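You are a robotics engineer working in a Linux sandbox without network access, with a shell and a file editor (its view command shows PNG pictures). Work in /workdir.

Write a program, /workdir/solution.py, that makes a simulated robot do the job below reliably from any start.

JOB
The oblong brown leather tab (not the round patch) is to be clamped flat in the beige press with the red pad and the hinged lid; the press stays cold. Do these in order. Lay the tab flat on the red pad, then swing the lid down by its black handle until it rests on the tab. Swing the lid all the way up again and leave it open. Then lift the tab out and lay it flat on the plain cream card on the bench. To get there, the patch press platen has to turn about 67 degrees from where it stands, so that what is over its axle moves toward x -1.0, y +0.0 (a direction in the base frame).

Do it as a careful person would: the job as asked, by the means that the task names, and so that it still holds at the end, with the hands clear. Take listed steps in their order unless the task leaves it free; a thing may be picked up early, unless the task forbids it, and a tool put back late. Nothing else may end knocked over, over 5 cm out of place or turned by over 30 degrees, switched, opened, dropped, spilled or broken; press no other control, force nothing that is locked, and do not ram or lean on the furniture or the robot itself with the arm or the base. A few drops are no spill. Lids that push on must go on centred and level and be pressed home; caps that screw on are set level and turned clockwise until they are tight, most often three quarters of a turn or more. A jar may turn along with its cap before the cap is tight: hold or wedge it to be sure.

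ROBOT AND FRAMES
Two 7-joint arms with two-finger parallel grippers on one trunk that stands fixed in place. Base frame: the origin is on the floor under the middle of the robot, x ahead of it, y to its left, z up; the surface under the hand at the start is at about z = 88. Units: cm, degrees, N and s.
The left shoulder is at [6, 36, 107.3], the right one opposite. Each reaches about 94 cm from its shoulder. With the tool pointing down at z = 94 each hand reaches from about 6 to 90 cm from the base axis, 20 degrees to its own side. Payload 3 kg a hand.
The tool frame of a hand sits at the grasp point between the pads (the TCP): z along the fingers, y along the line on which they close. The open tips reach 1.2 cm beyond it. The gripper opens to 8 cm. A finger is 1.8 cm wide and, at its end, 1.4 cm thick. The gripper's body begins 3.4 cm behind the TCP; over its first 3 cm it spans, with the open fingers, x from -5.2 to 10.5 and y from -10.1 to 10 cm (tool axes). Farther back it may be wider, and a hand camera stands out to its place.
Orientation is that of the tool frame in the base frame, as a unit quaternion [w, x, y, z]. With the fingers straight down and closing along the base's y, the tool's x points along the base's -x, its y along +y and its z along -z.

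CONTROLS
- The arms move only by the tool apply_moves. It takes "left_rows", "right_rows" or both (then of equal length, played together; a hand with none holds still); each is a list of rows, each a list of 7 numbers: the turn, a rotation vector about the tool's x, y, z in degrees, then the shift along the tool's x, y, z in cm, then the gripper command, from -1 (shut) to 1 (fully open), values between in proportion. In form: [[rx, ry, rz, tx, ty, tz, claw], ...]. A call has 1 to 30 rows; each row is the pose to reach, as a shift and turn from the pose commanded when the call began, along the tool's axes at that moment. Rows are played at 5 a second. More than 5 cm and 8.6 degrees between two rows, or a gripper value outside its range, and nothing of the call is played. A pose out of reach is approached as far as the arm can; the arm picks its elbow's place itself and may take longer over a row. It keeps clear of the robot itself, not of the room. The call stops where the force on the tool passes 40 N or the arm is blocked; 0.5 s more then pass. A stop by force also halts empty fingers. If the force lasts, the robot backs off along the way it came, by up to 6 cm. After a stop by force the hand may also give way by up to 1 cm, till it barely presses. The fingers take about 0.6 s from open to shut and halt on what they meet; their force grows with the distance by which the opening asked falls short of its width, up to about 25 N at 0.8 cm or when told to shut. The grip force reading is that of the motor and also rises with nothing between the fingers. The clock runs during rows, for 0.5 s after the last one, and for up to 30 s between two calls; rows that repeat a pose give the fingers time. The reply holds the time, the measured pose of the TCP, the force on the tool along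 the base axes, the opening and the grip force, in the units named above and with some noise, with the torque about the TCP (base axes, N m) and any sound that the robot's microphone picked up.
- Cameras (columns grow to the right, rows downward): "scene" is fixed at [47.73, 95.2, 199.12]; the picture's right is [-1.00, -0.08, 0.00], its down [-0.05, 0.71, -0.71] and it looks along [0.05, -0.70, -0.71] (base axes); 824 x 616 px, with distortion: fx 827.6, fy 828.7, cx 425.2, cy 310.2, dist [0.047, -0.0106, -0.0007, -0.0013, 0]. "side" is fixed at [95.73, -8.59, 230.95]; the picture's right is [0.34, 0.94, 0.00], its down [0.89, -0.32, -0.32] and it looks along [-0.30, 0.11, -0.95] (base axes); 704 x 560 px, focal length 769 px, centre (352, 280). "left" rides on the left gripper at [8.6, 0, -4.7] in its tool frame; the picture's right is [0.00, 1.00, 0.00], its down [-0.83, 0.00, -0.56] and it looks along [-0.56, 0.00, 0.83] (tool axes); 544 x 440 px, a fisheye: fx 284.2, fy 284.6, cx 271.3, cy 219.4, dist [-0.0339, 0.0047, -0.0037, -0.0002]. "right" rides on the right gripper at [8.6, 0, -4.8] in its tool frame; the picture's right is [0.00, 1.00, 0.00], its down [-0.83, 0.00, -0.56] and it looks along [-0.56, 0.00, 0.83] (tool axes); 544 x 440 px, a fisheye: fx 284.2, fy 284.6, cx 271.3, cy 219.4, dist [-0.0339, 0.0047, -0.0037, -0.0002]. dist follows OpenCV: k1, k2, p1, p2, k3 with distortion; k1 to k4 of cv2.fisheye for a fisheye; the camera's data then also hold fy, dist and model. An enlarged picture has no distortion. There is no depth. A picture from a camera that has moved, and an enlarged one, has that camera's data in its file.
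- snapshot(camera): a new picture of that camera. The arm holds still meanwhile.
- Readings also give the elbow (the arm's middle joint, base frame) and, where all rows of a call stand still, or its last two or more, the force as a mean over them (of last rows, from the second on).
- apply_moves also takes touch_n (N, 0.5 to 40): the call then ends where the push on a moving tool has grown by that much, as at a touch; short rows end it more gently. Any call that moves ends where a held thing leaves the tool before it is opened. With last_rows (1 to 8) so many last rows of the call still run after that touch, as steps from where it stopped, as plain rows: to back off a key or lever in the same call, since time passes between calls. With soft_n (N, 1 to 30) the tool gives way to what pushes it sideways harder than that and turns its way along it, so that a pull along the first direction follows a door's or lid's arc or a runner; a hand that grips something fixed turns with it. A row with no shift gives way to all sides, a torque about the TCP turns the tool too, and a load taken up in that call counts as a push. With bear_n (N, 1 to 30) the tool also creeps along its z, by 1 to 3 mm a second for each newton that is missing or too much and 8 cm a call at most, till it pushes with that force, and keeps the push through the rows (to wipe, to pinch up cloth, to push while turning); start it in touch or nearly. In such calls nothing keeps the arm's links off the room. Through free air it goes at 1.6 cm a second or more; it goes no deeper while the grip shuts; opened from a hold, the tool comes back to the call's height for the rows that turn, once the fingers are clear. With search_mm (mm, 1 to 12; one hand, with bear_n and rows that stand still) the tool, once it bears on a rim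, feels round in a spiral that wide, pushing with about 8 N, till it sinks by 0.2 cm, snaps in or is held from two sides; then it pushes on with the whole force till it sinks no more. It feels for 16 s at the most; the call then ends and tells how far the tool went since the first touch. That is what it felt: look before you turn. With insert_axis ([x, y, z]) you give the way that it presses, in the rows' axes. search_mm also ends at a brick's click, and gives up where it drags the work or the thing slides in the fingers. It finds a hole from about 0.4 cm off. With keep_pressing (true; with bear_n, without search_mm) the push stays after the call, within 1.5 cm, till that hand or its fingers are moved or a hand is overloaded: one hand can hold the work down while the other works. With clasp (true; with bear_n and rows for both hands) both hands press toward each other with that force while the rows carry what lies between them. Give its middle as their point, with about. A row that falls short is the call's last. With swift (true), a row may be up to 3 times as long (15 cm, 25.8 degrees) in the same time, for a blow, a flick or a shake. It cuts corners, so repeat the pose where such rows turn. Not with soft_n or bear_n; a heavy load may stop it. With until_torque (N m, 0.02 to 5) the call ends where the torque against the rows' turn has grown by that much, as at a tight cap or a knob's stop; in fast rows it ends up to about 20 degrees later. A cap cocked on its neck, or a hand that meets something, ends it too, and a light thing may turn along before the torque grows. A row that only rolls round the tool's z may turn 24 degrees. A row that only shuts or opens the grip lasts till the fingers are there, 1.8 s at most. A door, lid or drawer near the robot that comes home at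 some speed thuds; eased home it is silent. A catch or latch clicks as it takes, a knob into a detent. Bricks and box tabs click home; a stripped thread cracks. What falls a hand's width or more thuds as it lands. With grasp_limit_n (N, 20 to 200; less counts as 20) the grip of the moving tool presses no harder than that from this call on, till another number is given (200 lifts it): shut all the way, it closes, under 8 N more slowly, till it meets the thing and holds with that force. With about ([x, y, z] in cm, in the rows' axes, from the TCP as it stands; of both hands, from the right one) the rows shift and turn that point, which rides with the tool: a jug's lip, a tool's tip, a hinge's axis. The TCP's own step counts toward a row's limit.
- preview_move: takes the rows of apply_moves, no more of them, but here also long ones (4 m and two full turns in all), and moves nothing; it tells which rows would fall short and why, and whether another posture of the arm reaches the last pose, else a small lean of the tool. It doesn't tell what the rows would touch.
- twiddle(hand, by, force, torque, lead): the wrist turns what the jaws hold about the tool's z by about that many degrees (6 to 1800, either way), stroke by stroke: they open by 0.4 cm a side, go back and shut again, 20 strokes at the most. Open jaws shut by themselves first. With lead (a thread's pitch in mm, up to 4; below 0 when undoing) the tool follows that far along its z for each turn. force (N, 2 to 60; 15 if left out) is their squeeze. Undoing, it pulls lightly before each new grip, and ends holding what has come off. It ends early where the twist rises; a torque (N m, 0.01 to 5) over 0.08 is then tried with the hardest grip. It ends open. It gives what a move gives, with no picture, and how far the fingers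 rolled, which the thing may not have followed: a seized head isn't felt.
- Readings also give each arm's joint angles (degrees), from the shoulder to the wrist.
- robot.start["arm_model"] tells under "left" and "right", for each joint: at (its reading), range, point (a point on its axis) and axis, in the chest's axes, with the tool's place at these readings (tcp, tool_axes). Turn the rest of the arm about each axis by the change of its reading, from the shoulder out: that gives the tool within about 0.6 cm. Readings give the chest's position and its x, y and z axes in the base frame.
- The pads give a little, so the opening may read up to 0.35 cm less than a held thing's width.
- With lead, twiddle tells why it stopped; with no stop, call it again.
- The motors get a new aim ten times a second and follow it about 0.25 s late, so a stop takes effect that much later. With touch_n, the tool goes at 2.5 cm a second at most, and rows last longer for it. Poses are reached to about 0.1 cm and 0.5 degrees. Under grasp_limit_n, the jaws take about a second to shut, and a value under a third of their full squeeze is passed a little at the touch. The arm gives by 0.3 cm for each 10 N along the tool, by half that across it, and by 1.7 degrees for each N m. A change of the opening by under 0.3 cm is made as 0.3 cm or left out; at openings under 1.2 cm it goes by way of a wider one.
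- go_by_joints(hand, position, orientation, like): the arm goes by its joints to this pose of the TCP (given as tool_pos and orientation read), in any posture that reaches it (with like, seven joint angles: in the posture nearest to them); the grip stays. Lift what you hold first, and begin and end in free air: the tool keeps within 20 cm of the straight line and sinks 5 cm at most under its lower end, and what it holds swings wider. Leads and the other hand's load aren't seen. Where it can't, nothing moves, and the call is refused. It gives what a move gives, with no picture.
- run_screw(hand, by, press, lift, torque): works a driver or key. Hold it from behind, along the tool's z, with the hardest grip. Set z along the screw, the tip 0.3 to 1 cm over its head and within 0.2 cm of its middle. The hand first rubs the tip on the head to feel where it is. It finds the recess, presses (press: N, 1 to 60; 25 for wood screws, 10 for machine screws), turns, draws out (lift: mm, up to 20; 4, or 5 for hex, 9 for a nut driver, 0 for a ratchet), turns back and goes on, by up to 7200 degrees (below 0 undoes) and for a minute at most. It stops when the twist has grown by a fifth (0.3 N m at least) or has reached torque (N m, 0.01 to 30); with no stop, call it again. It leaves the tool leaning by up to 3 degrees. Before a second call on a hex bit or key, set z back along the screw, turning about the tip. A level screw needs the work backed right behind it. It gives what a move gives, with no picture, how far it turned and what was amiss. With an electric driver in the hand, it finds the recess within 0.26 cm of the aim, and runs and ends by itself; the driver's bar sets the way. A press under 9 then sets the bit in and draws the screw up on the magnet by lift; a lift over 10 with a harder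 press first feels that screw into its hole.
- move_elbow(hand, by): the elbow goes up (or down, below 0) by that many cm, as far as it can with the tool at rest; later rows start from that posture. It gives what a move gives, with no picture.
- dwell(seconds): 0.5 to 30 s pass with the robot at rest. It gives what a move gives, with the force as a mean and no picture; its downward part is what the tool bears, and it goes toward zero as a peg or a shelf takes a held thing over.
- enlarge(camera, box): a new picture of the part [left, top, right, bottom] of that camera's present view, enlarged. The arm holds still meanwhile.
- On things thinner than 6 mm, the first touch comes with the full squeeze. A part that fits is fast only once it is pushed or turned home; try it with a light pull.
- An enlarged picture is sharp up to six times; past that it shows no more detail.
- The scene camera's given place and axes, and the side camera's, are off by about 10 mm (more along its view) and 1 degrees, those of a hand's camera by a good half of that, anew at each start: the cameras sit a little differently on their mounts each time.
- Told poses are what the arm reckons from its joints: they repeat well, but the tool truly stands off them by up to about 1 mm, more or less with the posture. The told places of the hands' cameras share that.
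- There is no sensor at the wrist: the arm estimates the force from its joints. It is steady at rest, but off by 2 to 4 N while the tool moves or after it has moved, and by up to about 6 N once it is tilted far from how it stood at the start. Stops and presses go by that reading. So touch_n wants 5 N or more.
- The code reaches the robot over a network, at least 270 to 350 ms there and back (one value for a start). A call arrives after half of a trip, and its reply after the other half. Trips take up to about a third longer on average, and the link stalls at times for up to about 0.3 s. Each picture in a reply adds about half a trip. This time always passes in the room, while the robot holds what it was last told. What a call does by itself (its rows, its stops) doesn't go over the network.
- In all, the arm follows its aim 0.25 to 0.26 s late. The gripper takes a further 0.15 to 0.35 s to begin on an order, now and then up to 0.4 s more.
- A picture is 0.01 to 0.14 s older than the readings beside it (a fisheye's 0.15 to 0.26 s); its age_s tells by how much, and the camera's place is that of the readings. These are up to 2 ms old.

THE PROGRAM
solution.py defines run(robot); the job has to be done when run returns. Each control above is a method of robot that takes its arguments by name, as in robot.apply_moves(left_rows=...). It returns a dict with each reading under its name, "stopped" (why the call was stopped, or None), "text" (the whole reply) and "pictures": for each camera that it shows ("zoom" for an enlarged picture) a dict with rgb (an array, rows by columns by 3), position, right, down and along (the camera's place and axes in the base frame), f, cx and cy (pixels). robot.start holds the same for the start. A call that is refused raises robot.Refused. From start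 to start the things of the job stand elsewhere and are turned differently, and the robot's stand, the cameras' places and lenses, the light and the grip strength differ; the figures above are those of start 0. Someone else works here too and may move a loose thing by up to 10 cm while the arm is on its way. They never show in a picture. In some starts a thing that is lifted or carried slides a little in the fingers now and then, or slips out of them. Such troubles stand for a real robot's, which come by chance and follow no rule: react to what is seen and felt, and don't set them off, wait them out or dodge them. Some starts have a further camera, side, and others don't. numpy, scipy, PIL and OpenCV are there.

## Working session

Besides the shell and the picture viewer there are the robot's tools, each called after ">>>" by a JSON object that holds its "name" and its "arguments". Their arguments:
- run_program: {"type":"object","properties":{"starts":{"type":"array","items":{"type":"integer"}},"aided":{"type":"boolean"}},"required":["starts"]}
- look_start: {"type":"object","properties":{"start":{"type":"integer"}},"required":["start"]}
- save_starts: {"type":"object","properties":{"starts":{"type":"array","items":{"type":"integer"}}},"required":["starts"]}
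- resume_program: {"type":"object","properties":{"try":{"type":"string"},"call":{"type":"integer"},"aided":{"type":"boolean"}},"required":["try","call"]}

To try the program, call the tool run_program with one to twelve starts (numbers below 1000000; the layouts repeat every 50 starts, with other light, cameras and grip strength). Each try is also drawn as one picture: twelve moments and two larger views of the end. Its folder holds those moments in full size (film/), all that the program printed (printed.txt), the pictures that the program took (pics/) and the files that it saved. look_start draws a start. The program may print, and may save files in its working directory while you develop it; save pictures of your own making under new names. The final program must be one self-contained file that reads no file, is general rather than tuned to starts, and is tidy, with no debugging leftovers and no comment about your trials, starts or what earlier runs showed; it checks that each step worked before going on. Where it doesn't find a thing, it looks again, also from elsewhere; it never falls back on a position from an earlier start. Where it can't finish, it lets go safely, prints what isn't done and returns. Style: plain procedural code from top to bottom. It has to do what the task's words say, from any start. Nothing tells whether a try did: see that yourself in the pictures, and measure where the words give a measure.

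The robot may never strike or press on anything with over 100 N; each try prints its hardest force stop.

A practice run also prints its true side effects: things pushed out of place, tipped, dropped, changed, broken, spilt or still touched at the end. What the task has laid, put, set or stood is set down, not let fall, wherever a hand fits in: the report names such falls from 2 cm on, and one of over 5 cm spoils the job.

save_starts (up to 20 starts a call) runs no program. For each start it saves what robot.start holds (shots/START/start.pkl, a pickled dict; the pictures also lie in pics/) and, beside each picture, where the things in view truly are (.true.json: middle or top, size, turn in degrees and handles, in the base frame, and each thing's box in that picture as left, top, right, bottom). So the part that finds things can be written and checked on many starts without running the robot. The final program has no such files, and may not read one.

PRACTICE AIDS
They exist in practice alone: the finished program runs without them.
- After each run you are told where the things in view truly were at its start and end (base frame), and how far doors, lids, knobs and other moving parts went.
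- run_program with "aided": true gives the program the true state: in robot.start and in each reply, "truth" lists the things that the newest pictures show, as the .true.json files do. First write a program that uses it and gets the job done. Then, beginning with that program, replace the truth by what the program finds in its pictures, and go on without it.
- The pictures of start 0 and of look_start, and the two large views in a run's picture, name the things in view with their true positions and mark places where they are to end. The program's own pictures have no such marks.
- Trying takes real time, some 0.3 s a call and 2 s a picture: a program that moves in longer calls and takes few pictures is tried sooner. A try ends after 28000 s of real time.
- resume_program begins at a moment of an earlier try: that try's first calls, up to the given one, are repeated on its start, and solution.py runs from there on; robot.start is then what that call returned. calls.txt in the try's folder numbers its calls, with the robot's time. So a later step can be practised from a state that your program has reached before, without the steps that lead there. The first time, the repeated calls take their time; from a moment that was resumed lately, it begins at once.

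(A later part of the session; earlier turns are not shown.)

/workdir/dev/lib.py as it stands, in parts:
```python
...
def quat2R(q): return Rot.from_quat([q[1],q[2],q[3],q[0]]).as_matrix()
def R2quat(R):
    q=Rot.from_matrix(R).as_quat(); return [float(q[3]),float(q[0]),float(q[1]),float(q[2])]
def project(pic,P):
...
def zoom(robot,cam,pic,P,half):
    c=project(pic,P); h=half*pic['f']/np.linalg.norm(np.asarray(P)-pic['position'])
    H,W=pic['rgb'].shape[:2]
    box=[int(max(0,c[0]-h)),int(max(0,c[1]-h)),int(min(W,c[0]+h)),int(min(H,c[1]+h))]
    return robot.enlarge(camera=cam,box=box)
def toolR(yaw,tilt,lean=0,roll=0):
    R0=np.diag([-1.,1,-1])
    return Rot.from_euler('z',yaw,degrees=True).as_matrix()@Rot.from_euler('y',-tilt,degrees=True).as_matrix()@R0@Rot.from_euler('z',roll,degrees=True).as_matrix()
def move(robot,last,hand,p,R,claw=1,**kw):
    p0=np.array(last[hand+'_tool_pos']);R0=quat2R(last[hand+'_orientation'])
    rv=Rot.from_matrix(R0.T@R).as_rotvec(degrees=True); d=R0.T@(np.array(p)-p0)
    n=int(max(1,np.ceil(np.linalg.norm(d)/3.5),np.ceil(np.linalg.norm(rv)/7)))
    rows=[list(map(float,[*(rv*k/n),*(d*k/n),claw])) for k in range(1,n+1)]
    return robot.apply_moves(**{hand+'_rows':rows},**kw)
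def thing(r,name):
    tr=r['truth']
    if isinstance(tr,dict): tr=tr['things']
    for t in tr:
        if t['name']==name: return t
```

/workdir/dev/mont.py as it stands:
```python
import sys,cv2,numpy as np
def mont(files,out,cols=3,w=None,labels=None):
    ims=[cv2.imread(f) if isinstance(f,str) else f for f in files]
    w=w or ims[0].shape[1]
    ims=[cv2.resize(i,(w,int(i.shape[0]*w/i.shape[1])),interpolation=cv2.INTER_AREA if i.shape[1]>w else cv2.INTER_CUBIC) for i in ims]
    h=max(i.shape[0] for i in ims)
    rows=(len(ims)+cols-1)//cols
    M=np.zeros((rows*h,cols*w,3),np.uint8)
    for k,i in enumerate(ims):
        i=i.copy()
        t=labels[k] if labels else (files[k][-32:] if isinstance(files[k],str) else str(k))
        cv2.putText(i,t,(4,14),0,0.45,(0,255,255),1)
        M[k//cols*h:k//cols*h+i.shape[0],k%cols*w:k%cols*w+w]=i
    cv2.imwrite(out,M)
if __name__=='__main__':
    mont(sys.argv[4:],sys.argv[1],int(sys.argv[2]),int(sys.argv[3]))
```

View /tmp/m1.png

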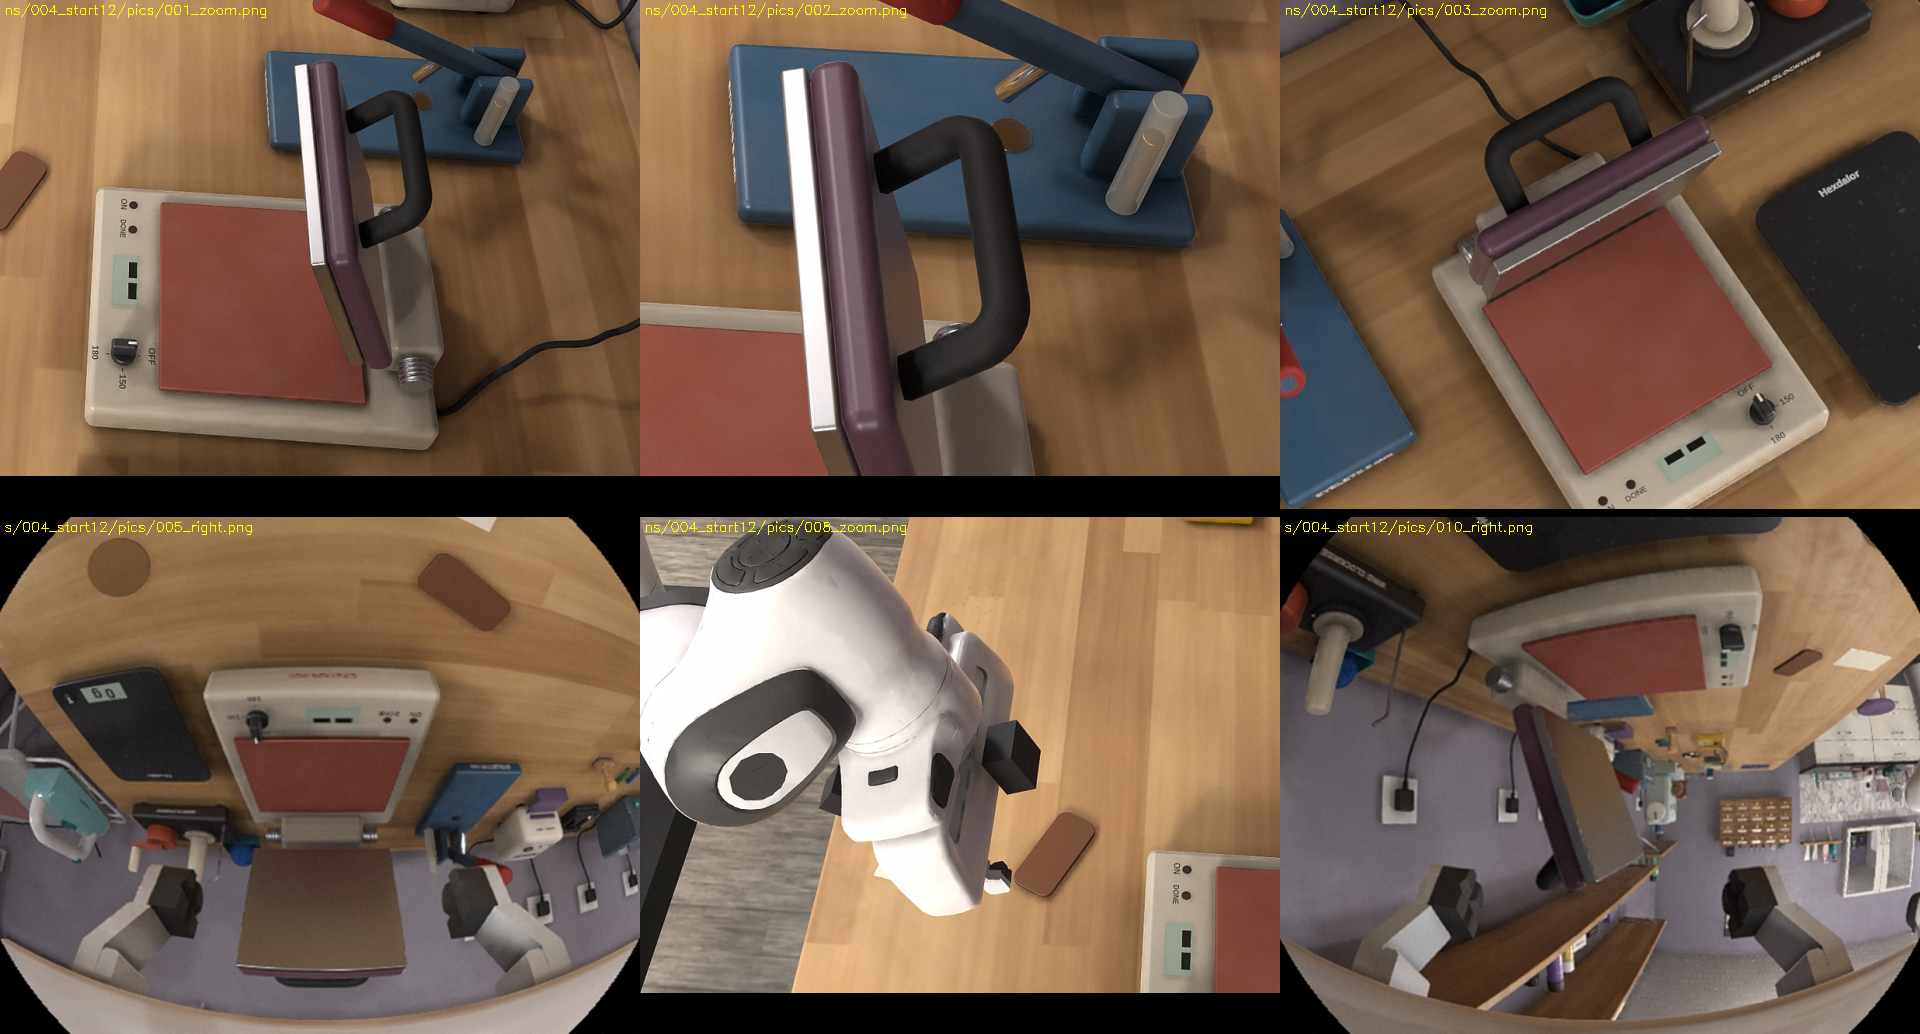

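```bash
cd /workdir; cat dev/lib.py > solution.py; cat >> solution.py <<'E'
def run(robot):
    s=robot.start
    pad=np.array(thing(s,'patch press pad')['top']); h=np.array(thing(s,'patch press platen')['handles'][0])
    sc=s['pictures']['scene']
    P=np.array([52,-10,112.])
    v=P-sc['position']; v/=np.linalg.norm(v)
    print(v)
    # tool z perpendicular to the view
    r=s
    z=np.array([0.,0,-1]); z=z-v*(z@v); z/=np.linalg.norm(z)
    z=np.array([0.75,-0.45,-0.45]); z=z-v*(z@v); z/=np.linalg.norm(z)
    y=v; x=np.cross(y,z)
    R=np.stack([x,y,z],1)
    print(R)
    for roll,claw in((0,1),(90,1),(90,-1),(-90,0)):
        Rr=R@Rot.from_euler('z',roll,degrees=True).as_matrix()
        try:
            r=robot.go_by_joints(hand='right',position=list(P),orientation=R2quat(Rr))
        except robot.Refused as e:
            print('refused',e); continue
        r=robot.apply_moves(right_rows=[[0,0,0,0,0,0,claw]]*5)
        print(r['right_tool_pos'],r['right_orientation'],r['right_grip_width'])
        zoom(robot,'scene',sc,P-Rr[:,2]*8,15)
        zoom(robot,'scene',sc,P-Rr[:,2]*1,6)
E
```

```text
(no output)
```

>>> {"name": "run_program", "arguments": {"starts": [12], "aided": true}}

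```text
start 12: the program ran to its end; ended at 24 s after 16 calls; force stops 0; side effects: none; picture: runs/005_start12/film.png
truly, at the start (base frame, cm): leather tab middle [59.0, 4.4, 88.2], turned 63.0 degrees; patch press pad top [82.0, -7.9, 93.2], turned -90.0 degrees; patch press platen middle [86.9, -7.9, 107.8], turned to 69.6 degrees (shut 0.0, open 70.0); laundry card middle [47.7, 3.0, 88.0], turned -12.0 degrees
truly, at the end (base frame, cm): leather tab middle [59.0, 4.4, 88.2], turned 63.0 degrees; patch press pad top [82.0, -7.9, 93.2], turned -90.0 degrees; patch press platen middle [86.9, -7.9, 107.8], turned to 69.6 degrees (shut 0.0, open 70.0); laundry card middle [47.7, 3.0, 88.0], turned -12.0 degrees; patch press heat dial middle [70.5, -13.9, 93.6], turned to 0.0 degrees (shut 0.0, open 180.0); iron-on patch middle [55.0, -25.0, 88.1], turned 90.0 degrees; patch press middle [82.0, -7.9, 92.5], turned -90.0 degrees; kitchen scale tare button middle [68.1, -37.5, 89.9], slid to -0.0 (shut 0.0, open 0.2); kitchen scale middle [76.7, -32.0, 88.9], turned -90.0 degrees
truly, parts that move: patch press platen turns from 0 (shut) to 70 (open) degrees: 69.6 at the start, 69.6 to 69.6 on the way, 69.6 at the end; patch press heat dial turns from 0 (shut) to 180 (open) degrees: 0 at the start, 0 to 0 on the way, 0 at the end; kitchen scale tare button slides from 0 (shut) to 2 (open) mm: -0 at the start, -0 to -0 on the way, -0 at the end
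[-0.16341743  0.52099304 -0.83777144]
[[-0.6217573  -0.16341743  0.76597167]
 [-0.71370487  0.52099304 -0.46817903]
 [-0.3225573  -0.83777144 -0.44056304]]
[51.99, -9.95, 112.05] [0.339, -0.274, 0.803, -0.407] 8.01
[51.97, -10.03, 111.98] [0.527, 0.375, 0.761, -0.046] 8.01
[51.98, -10.03, 111.98] [0.527, 0.375, 0.761, -0.046] 0.0
[52.01, -10.0, 111.99] [0.047, 0.76, -0.376, 0.527] 4.0
```

```bash
cd /workdir; P=runs/005_start12/pics; ls $P | grep zoom.png; python3 dev/mont.py /tmp/m1.png 3 640 $(ls $P/*zoom.png | head -6)
```

```text
003_zoom.png
004_zoom.png
009_zoom.png
010_zoom.png
013_zoom.png
015_zoom.png
019_zoom.png
020_zoom.png
```

View /tmp/m1.png

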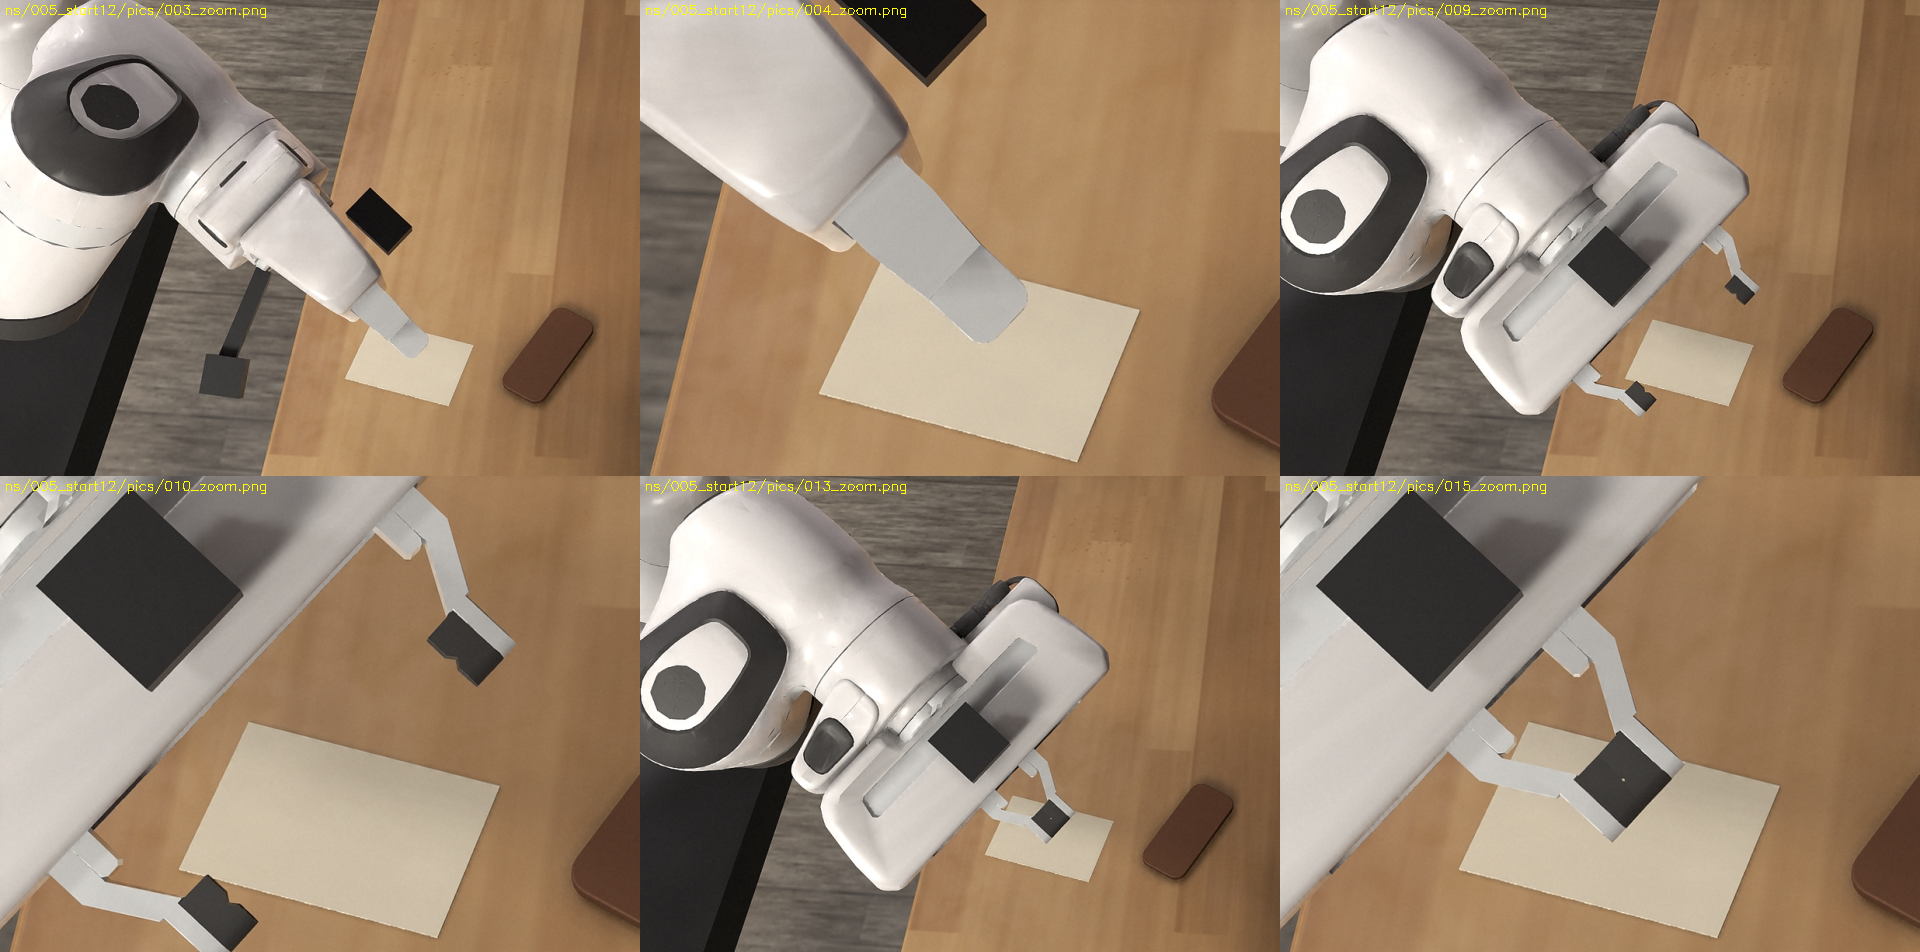

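```bash
cd /workdir; cat > dev/ov.py <<'E'
import sys,json,cv2,numpy as np
sys.path.insert(0,'dev')
from lib import *
def load(f):
    p=json.load(open(f.replace('.png','.json')))
    for k in('position','right','down','along'):p[k]=np.array(p[k])
    p['rgb']=cv2.imread(f)[...,::-1].copy();return p
def plane(pic,o,a,b,ra,rb,s=40,grid=True):
    A,B=np.meshgrid(np.arange(ra[0],ra[1],1/s),np.arange(rb[0],rb[1],1/s))
    uv=project(pic,np.asarray(o)+A[...,None]*np.asarray(a)+B[...,None]*np.asarray(b)).astype(np.float32)
    im=cv2.remap(pic['rgb'][...,::-1].copy(),uv[...,0],uv[...,1],cv2.INTER_CUBIC)
    if grid:
        o=im.copy()
        for k in range(int(np.ceil(ra[0])),int(ra[1])+1):
            x=int((k-ra[0])*s);cv2.line(o,(x,0),(x,9999),(0,255,0) if k%5 else (255,0,0),1);cv2.putText(im,str(k),(x+1,12),0,.35,(0,255,255));cv2.putText(o,str(k),(x+1,12),0,.35,(0,255,255))
        for k in range(int(np.ceil(rb[0])),int(rb[1])+1):
            y=int((k-rb[0])*s);cv2.line(o,(0,y),(9999,y),(0,255,0) if k%5 else (255,0,0),1);cv2.putText(im,str(k),(1,y-1),0,.35,(0,255,255));cv2.putText(o,str(k),(1,y-1),0,.35,(0,255,255))
        im=cv2.addWeighted(im,.6,o,.4,0)
    return im
E
cat > /tmp/a.py <<'E'
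import sys;sys.path.insert(0,'dev')
from ov import *
P='runs/005_start12/pics/'
R1=quat2R([0.339, -0.274, 0.803, -0.407]);R2=quat2R([0.527, 0.375, 0.761, -0.046])
a=plane(load(P+'003_zoom.png'),[52,-10,112],R1[:,0],R1[:,2],(-10,14),(-22,4),35)
b=plane(load(P+'013_zoom.png'),[52,-10,112],R2[:,1],R2[:,2],(-13,13),(-22,4),35)
cv2.imwrite('/tmp/m1.png',np.hstack([a,b]))
E
python3 /tmp/a.py
```

```text
(no output)
```

View /tmp/m1.png

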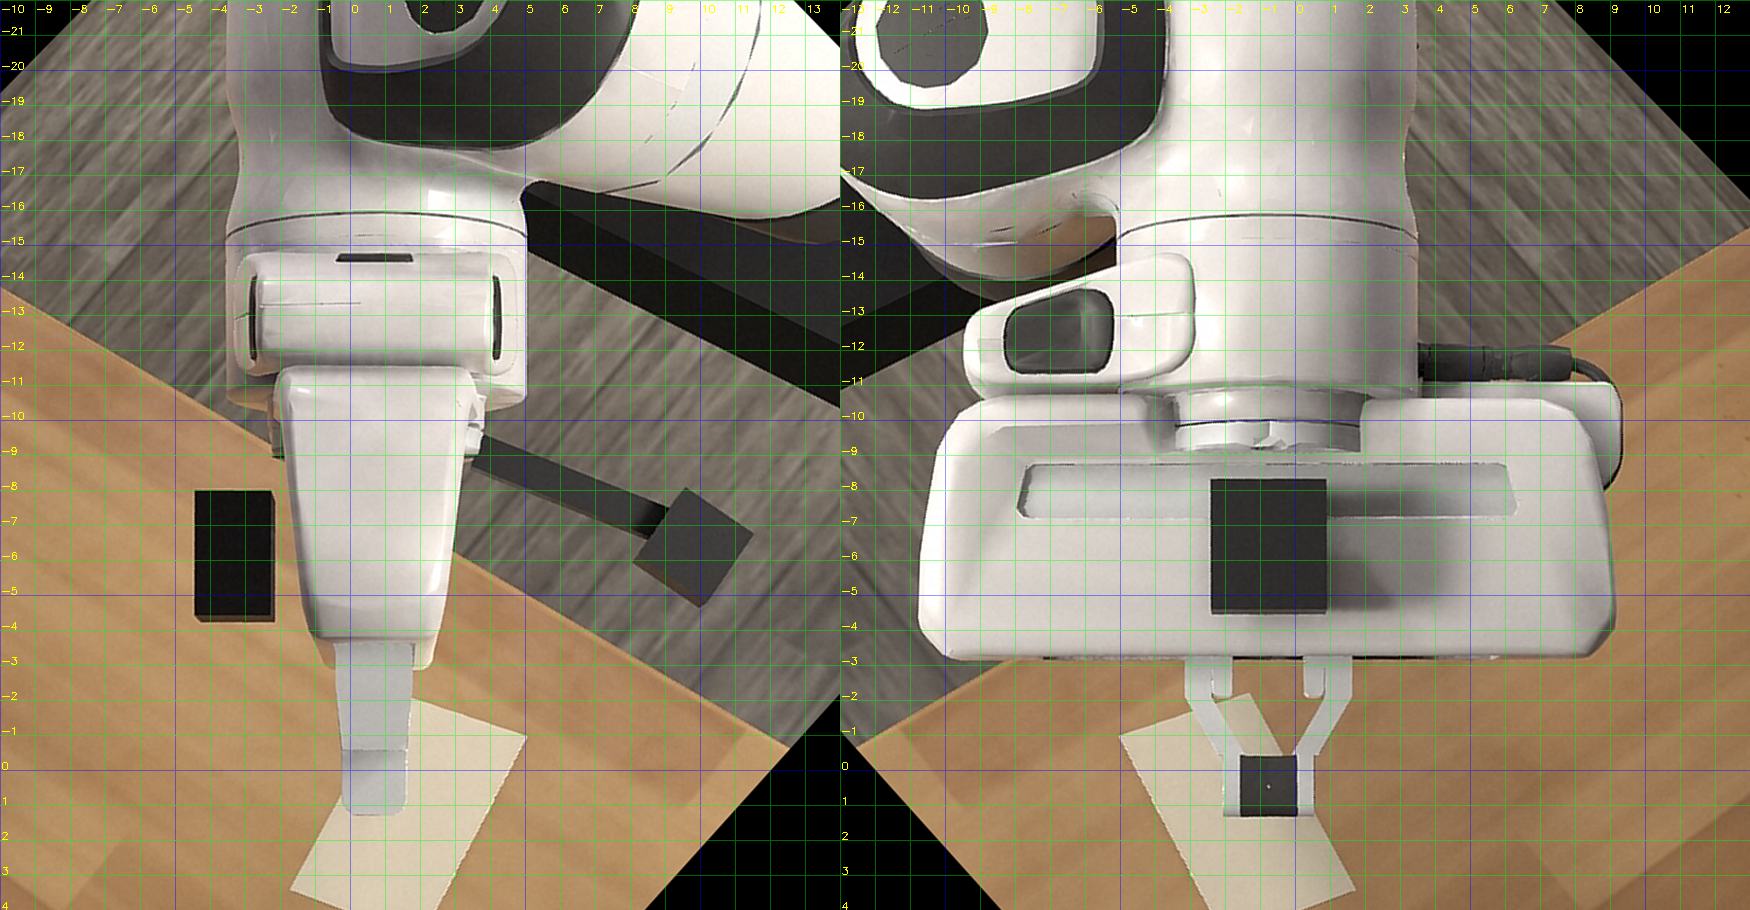

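```bash
cd /workdir; cat > /tmp/a.py <<'E'
import sys;sys.path.insert(0,'dev')
from ov import *
from scipy.optimize import least_squares
P='runs/004_start12/pics/'
pics={n:load(P+n+'.png') for n in('001_zoom','002_zoom','003_zoom','005_right','010_right')}
pad=np.array([82,-7.9,93.2]);piv=pad+[11.5,0,4.8]
def lid(u,y,w,a=69.6):
    a=np.radians(a);return piv+np.array([-u*np.cos(a)+w*np.sin(a),y,u*np.sin(a)+w*np.cos(a)])
k=824/640
# pad corners clicked
sc=np.array([[162,204],[160,389],[365,402]])*k
print(project(pics['001_zoom'],[pad+[-8,9,0],pad+[-8,-9,0],pad+[8,-9,0]]),sc)
H,W=pics['003_zoom']['rgb'].shape[:2];k3=W/640
sd=(np.array([[1586,474],[1772,364],[1484,309]])-[1280,0])*k3
print(project(pics['003_zoom'],[pad+[-8,9,0],pad+[-8,-9,0],pad+[8,9,0]]),sd)
off={'001_zoom':(sc-project(pics['001_zoom'],[pad+[-8,9,0],pad+[-8,-9,0],pad+[8,-9,0]])).mean(0),
'003_zoom':(sd-project(pics['003_zoom'],[pad+[-8,9,0],pad+[-8,-9,0],pad+[8,9,0]])).mean(0)}
off['002_zoom']=off['001_zoom']*pics['002_zoom']['f']/pics['001_zoom']['f']
print(off)
out=[]
for n,p in pics.items():
    s=1 if 'zoom' in n else 2
    im=cv2.resize(p['rgb'][...,::-1],None,fx=s,fy=s,interpolation=cv2.INTER_CUBIC)
    def line(a,b,c):
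        uv=(project(p,np.linspace(a,b,12))+off.get(n,0)+.5)*s-.5
        cv2.polylines(im,[np.int32(uv*8)],False,c,1,cv2.LINE_AA,3)
    for w in(-4.8,-3.8,-1.8):
        C=[lid(3.5,9,w),lid(19.5,9,w),lid(19.5,-9,w),lid(3.5,-9,w)]
        for i in range(4):line(C[i],C[i-1],(0,255,0))
    C=[pad+[-8,9,0],pad+[-8,-9,0],pad+[8,-9,0],pad+[8,9,0]]
    for i in range(4):line(C[i],C[i-1],(255,255,0))
    C=[lid(17,5,-1.8),lid(18.5,5,3.04),lid(18.5,-5,3.04),lid(17,-5,-1.8)]
    for i in range(1,4):line(C[i],C[i-1],(0,255,255))
    out.append(im)
from mont import mont
mont(out[1:],'/tmp/m1.png',2,900)
E
python3 /tmp/a.py
```

```text
[[224.91576535 247.66429752]
 [223.31560826 492.82806081]
 [479.08174554 512.03348901]] [[208.575  262.65  ]
 [206.     500.8375]
 [469.9375 517.575 ]]
[[330.87646015 508.16623628]
 [536.54243138 387.52090719]
 [224.51650439 336.96071764]] [[336.6 521.4]
 [541.2 400.4]
 [224.4 339.9]]
{'001_zoom': array([-14.26687305,   9.51221755]), '003_zoom': array([3.42153469, 9.6840463 ]), '002_zoom': array([-25.73366129,  17.15752175])}
```

View /tmp/m1.png

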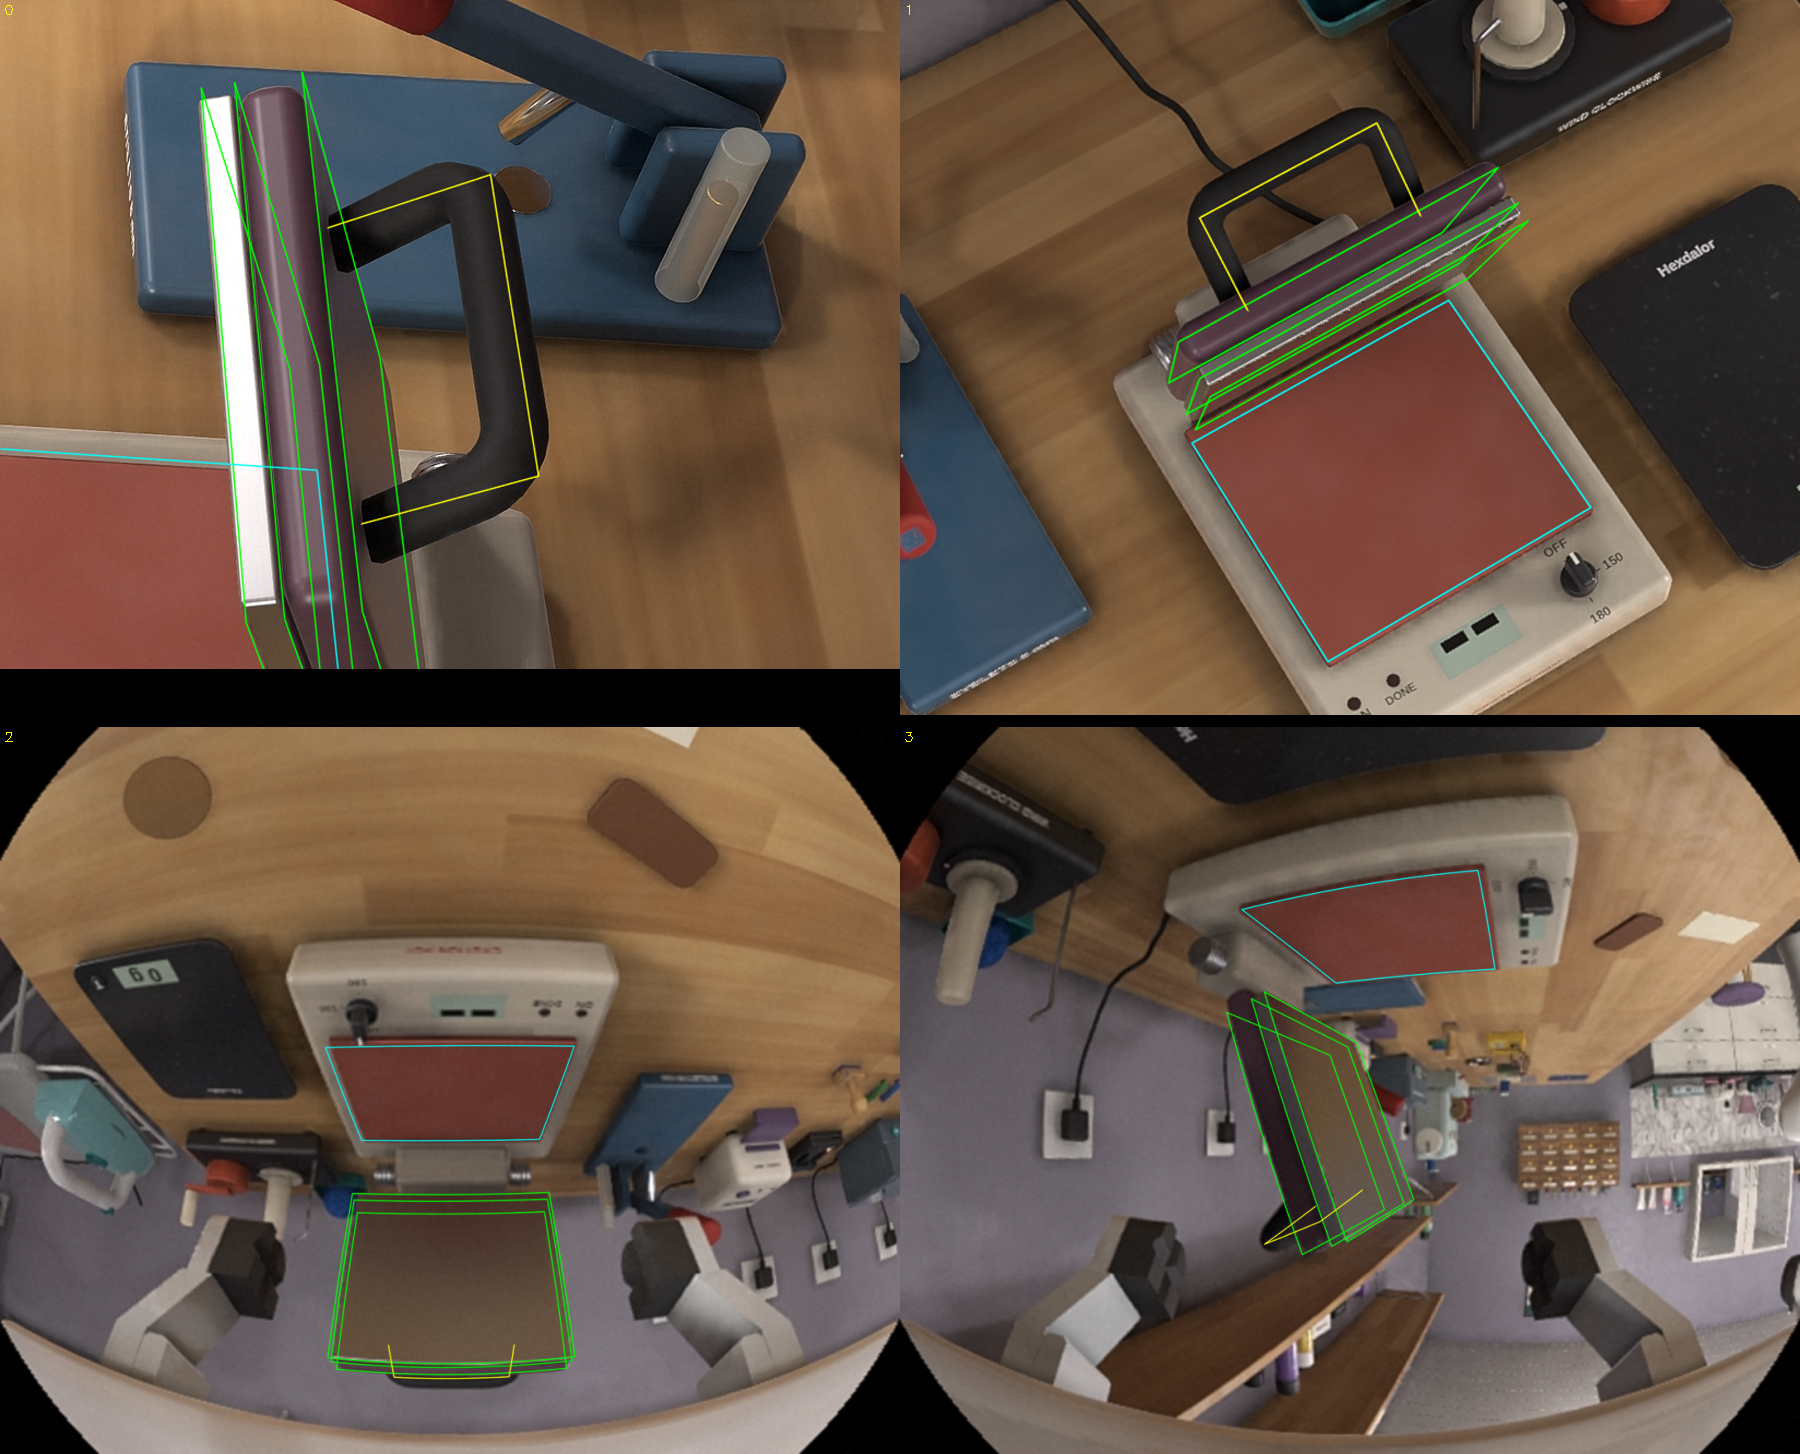

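```bash
cd /workdir; cat > dev/geo.py <<'E'
import numpy as np
from scipy.spatial.transform import Rotation as Rot
def boxpts(lo,hi,st=0.5):
    ax=[np.linspace(l,h,max(2,int(np.ceil((h-l)/st))+1)) for l,h in zip(lo,hi)]
    G=np.stack(np.meshgrid(*ax,indexing='ij'),-1).reshape(-1,3)
    m=((G<=np.array(lo)+1e-6)|(G>=np.array(hi)-1e-6)).any(1)
    return G[m]
def body():
    B=boxpts([-1,-10,-10.7],[1,10,-3.35],0.6); B[:,0]*=1.75+(-3.35-B[:,2])/7.35*1.0
    box=boxpts([-5.2,-1.7,-8.1],[-3,1.7,-4.4],.8)
    cam=boxpts([7.4,-1.4,-8.2],[10.8,1.4,-4.7],.8)
    stalk=np.linspace([2.7,0,-9.2],[8,0,-7],8)
    t=np.linspace(0,2*np.pi,24,endpoint=False)
    wr=np.array([[4.4*np.cos(a),4.4*np.sin(a),z] for a in t for z in np.arange(-27,-10.6,1.)])
    return np.vstack([B,box,cam,stalk,wr])
def fingers(w):
    P=[]
    for z,yi,yo,hx in[(1.2,0,1.35,.7),(.8,0,1.35,.9),(0,0,1.35,.9),(-.5,0,1.35,.9),(-1.1,.9,1.7,.95),(-1.7,1.3,2.1,1),(-2.2,1,2.4,1),(-2.8,1,2.4,1.05),(-3.3,1,2.4,1.05)]:
        for x in(-hx,0,hx):
            for y in(yi,yo):
                for s in(-1,1):P.append([x,s*(w/2+y),z])
    return np.array(P)
def sdbox(P,lo,hi,r=0):
    lo=np.array(lo)+r;hi=np.array(hi)-r
    q=np.maximum(lo-P,P-hi)
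    return np.linalg.norm(np.maximum(q,0),axis=-1)+np.minimum(q.max(-1),0)-r
def tolid(P,a):  # P relative to pad top centre
    a=np.radians(a);d=P-np.array([11.5,0,4.8])
    return np.stack([-d[...,0]*np.cos(a)+d[...,2]*np.sin(a),d[...,1],d[...,0]*np.sin(a)+d[...,2]*np.cos(a)],-1)
def fromlid(u,y,w,a):
    a=np.radians(a);return np.array([11.5-u*np.cos(a)+w*np.sin(a),y,4.8+u*np.sin(a)+w*np.cos(a)])
def sdlid(P,a):
    Q=tolid(P,a)
    return np.minimum(sdbox(Q,[3.5,-9,-3.7],[19.5,9,-1.8],.4),sdbox(Q,[3.7,-8.8,-4.8],[19.3,8.8,-3.7]))
def sdseg(P,a,b):
    a=np.array(a,float);d=np.array(b)-a;t=np.clip((P-a)@d/(d@d),0,1)
    return np.linalg.norm(P-a-t[...,None]*d,axis=-1)
def sdhandle(P,a):
    Q=tolid(P,a)
    return np.minimum.reduce([sdseg(Q,[16.5,s*5,-1.8],[18.5,s*5,3]) for s in(-1,1)]+[sdseg(Q,[18.5,-5,3],[18.5,5,3])])-.85
def sdbase(P):
    return np.minimum.reduce([sdbox(P,[-14,-11.5,-5.2],[14.5,11.5,-.7]),sdbox(P,[-8,-9,-1],[8,9,0]),sdbox(P,[-12.8,-7.3,-1],[-10.2,-4.7,1.6]),P[...,2]+5.2])
def need(p,z,sh):
    D=p-20.7*z-sh;a=D@z;b=np.sqrt(D@D-a*a);return np.hypot(a,b-8.8)
E
cat > /tmp/a.py <<'E'
import sys;sys.path.insert(0,'dev')
from geo import *
B=body()
pad=np.array([82,-2.9,93.2]);sh=np.array([6,-36,107.3])
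R0=np.diag([-1.,1,-1])
def E(ax,a):return Rot.from_euler(ax,a,degrees=True).as_matrix()
print('bar grasp')
res=[]
for side in(90,-90):
 for phi in range(20,60,2):
  for psi in range(0,45,5):
   for roll in(-30,-20,-10,0,10,20,30):
    for dep in(.35,.7):
     R=E('y',-phi)@E('x',psi)@R0@E('z',side+roll)
     p=fromlid(18.5,-3,3.04,69.6)-dep*R[:,2]
     n=need(p+pad,R[:,2],sh)
     if n>73:continue
     c=sdlid(B@R.T+p,69.6).min();cf=sdlid(fingers(3)@R.T+p,69.6).min()
     res.append((n,min(c,cf),c,cf,side,phi,psi,roll,dep))
res=np.array(res)
np.set_printoptions(precision=2,suppress=True,linewidth=150)
for rl in(0,10,20,30):
 for lim in(72.5,72,71.5,71,70):
  r=res[(res[:,0]<lim)&(abs(res[:,7])<=rl)];print(rl,lim,r[r[:,1].argmax()])
print('post grasp')
for phi in range(25,65,5):
  for dist in(1.8,2.2,2.6):
     R=E('y',-phi)@R0
     p=fromlid(18.5-.38*dist,-5,3.04-.924*dist,69.6)-.35*R[:,2]
     print(phi,dist,np.array([need(p+pad,R[:,2],sh),sdlid(B@R.T+p,69.6).min(),sdlid(fingers(4)@R.T+p,69.6).min(),sdhandle(fingers(4)@R.T+p,69.6).min(),sdhandle(B@R.T+p,69.6).min()]))
E
python3 /tmp/a.py
```

```text
bar grasp
0 72.5 [ 72.44   0.87   0.87   0.88 -90.    34.    15.     0.     0.7 ]
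0 72 [71.89  0.63  0.63  0.73 90.   36.   15.    0.    0.7 ]
0 71.5 [71.36  0.36  0.36  0.59 90.   38.   15.    0.    0.7 ]
0 71 [70.63  0.17  0.17  0.28 90.   44.    5.    0.    0.7 ]
0 70 [ 69.77  -0.21  -0.21   0.02 -90.    50.     0.     0.     0.7 ]
10 72.5 [72.39  0.92  1.11  0.92 90.   32.   25.   10.    0.7 ]
10 72 [71.87  0.76  0.86  0.76 90.   34.   25.   10.    0.7 ]
10 71.5 [71.36  0.59  0.59  0.61 90.   36.   25.   10.    0.7 ]
10 71 [70.85  0.42  0.42  0.42 90.   40.   15.   10.    0.7 ]
10 70 [69.9  -0.03 -0.03  0.15 90.   44.   15.   10.    0.7 ]
20 72.5 [72.39  1.05  1.54  1.05 90.   32.   25.   20.    0.7 ]
20 72 [71.87  0.92  1.33  0.92 90.   34.   25.   20.    0.7 ]
20 71.5 [71.36  0.79  1.1   0.79 90.   36.   25.   20.    0.7 ]
20 71 [ 70.87   0.63   0.86   0.63 -90.    38.    25.    20.     0.7 ]
20 70 [69.96  0.31  0.38  0.31 90.   42.   25.   20.    0.7 ]
30 72.5 [72.39  1.28  1.32  1.28 90.   32.   25.   30.    0.7 ]
30 72 [71.87  1.13  1.14  1.13 90.   34.   25.   30.    0.7 ]
30 71.5 [ 71.36   1.     1.51   1.   -90.    36.    25.    30.     0.7 ]
30 71 [ 70.87   0.87   1.31   0.87 -90.    38.    25.    30.     0.7 ]
30 70 [ 69.96   0.58   0.88   0.58 -90.    42.    25.    30.     0.7 ]
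post grasp
25 1.8 [74.57  2.34  2.11 -0.05  2.3 ]
25 2.2 [74.23  2.01  1.71  0.32  2.19]
25 2.6 [73.88  1.72  1.32  0.68  2.13]
30 1.8 [72.96  2.01  1.92 -0.03  2.45]
30 2.2 [72.62  1.71  1.53  0.36  2.38]
30 2.6 [72.28  1.44  1.13  0.76  2.36]
35 1.8 [71.46  1.68  1.74 -0.    2.6 ]
35 2.2 [71.12  1.4   1.35  0.39  2.57]
35 2.6 [70.78  1.17  0.96  0.79  2.57]
40 1.8 [70.08  1.35  1.54  0.04  2.75]
40 2.2 [69.74  1.1   1.14  0.43  2.75]
40 2.6 [69.41  0.91  0.75  0.82  2.75]
45 1.8 [68.84  1.02  1.32  0.1   2.78]
45 2.2 [68.5   0.8   0.92  0.47  2.78]
45 2.6 [68.17  0.65  0.52  0.85  2.78]
50 1.8 [67.75  0.69  1.05  0.03  2.6 ]
50 2.2 [67.42  0.52  0.68  0.41  2.6 ]
50 2.6 [67.09  0.36  0.32  0.8   2.61]
55 1.8 [66.82  0.37  0.77 -0.02  2.4 ]
55 2.2 [66.5   0.22  0.39  0.37  2.4 ]
55 2.6 [66.18  0.06  0.05  0.76  2.4 ]
60 1.8 [66.08  0.05  0.5  -0.06  2.17]
60 2.2 [65.76 -0.1   0.11  0.33  2.17]
60 2.6 [65.44 -0.25 -0.23  0.73  2.18]
```

```bash
cd /workdir; cat dev/lib.py > solution.py; cat >> solution.py <<'E'
def E(ax,a):return Rot.from_euler(ax,a,degrees=True).as_matrix()
R0=np.diag([-1.,1,-1])
def fromlid(u,y,w,a):
    a=np.radians(a);return np.array([11.5-u*np.cos(a)+w*np.sin(a),y,4.8+u*np.sin(a)+w*np.cos(a)])
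def rowto(r,hand,p,R,claw):
    p0=np.array(r[hand+'_tool_pos']);Rc=quat2R(r[hand+'_orientation'])
    return [*map(float,Rot.from_matrix(Rc.T@R).as_rotvec(degrees=True)),*map(float,Rc.T@(p-p0)),claw]
def show(r,h='right'):
    print(r['t'],r['stopped'],r[h+'_tool_pos'],r[h+'_force'],r[h+'_ft_torque'],r[h+'_grip_width'],r[h+'_joint angles'],[t['now'] for t in (r.get('truth') or []) if 'platen' in t['name']])
def run(robot):
    s=robot.start
    pad=np.array(thing(s,'patch press pad')['top'])
    r=move(robot,s,'left',[40,35,135],toolR(0,0))
    for side in (90,-90):
        R=E('y',-38)@E('x',15)@R0@E('z',side)
        p=pad+fromlid(18.5,-3,3.04,69.6)-.7*R[:,2]
        q=robot.preview_move(right_rows=[rowto(r,'right',p-8*R[:,2],R,0),rowto(r,'right',p,R,0),rowto(r,'right',p+R[:,2],R,0),rowto(r,'right',p+2*R[:,2],R,0)])
        print(side,q)
    R=E('y',-38)@E('x',15)@R0@E('z',90)
    p=pad+fromlid(18.5,-3,3.04,69.6)-.7*R[:,2]
    r=move(robot,r,'right',p-8*R[:,2],R,-.2);show(r)
    print(r['text'])
    r=move(robot,r,'right',p-4*R[:,2],R,-.2);show(r)
    robot.snapshot(camera='right')
    r=move(robot,r,'right',p,R,-.2,touch_n=8);show(r);print(p, r['text'])
    robot.snapshot(camera='right')
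    zoom(robot,'scene',s['pictures']['scene'],p,10)
    r=robot.apply_moves(right_rows=[[0,0,0,0,0,0,-1]]*3,grasp_limit_n=20);show(r)
    zoom(robot,'scene',s['pictures']['scene'],p,10)
    for a in (66,62,55,45,35,25,15,8,4,1,0):
        p=pad+fromlid(18.5,-3,3.04,a)-.7*R[:,2]
        r=move(robot,r,'right',p,R,-1);show(r)
        if a in (45,0): show(zoom(robot,'scene',s['pictures']['scene'],p,10))
    r=robot.apply_moves(right_rows=[[0,0,0,0,0,0,0]]*3);show(r)
    r=move(robot,r,'right',p-6*R[:,2],R,0);show(r)
    r=robot.dwell(seconds=3)
    show(zoom(robot,'scene',s['pictures']['scene'],p,14))
E
```

```text
(no output)
```

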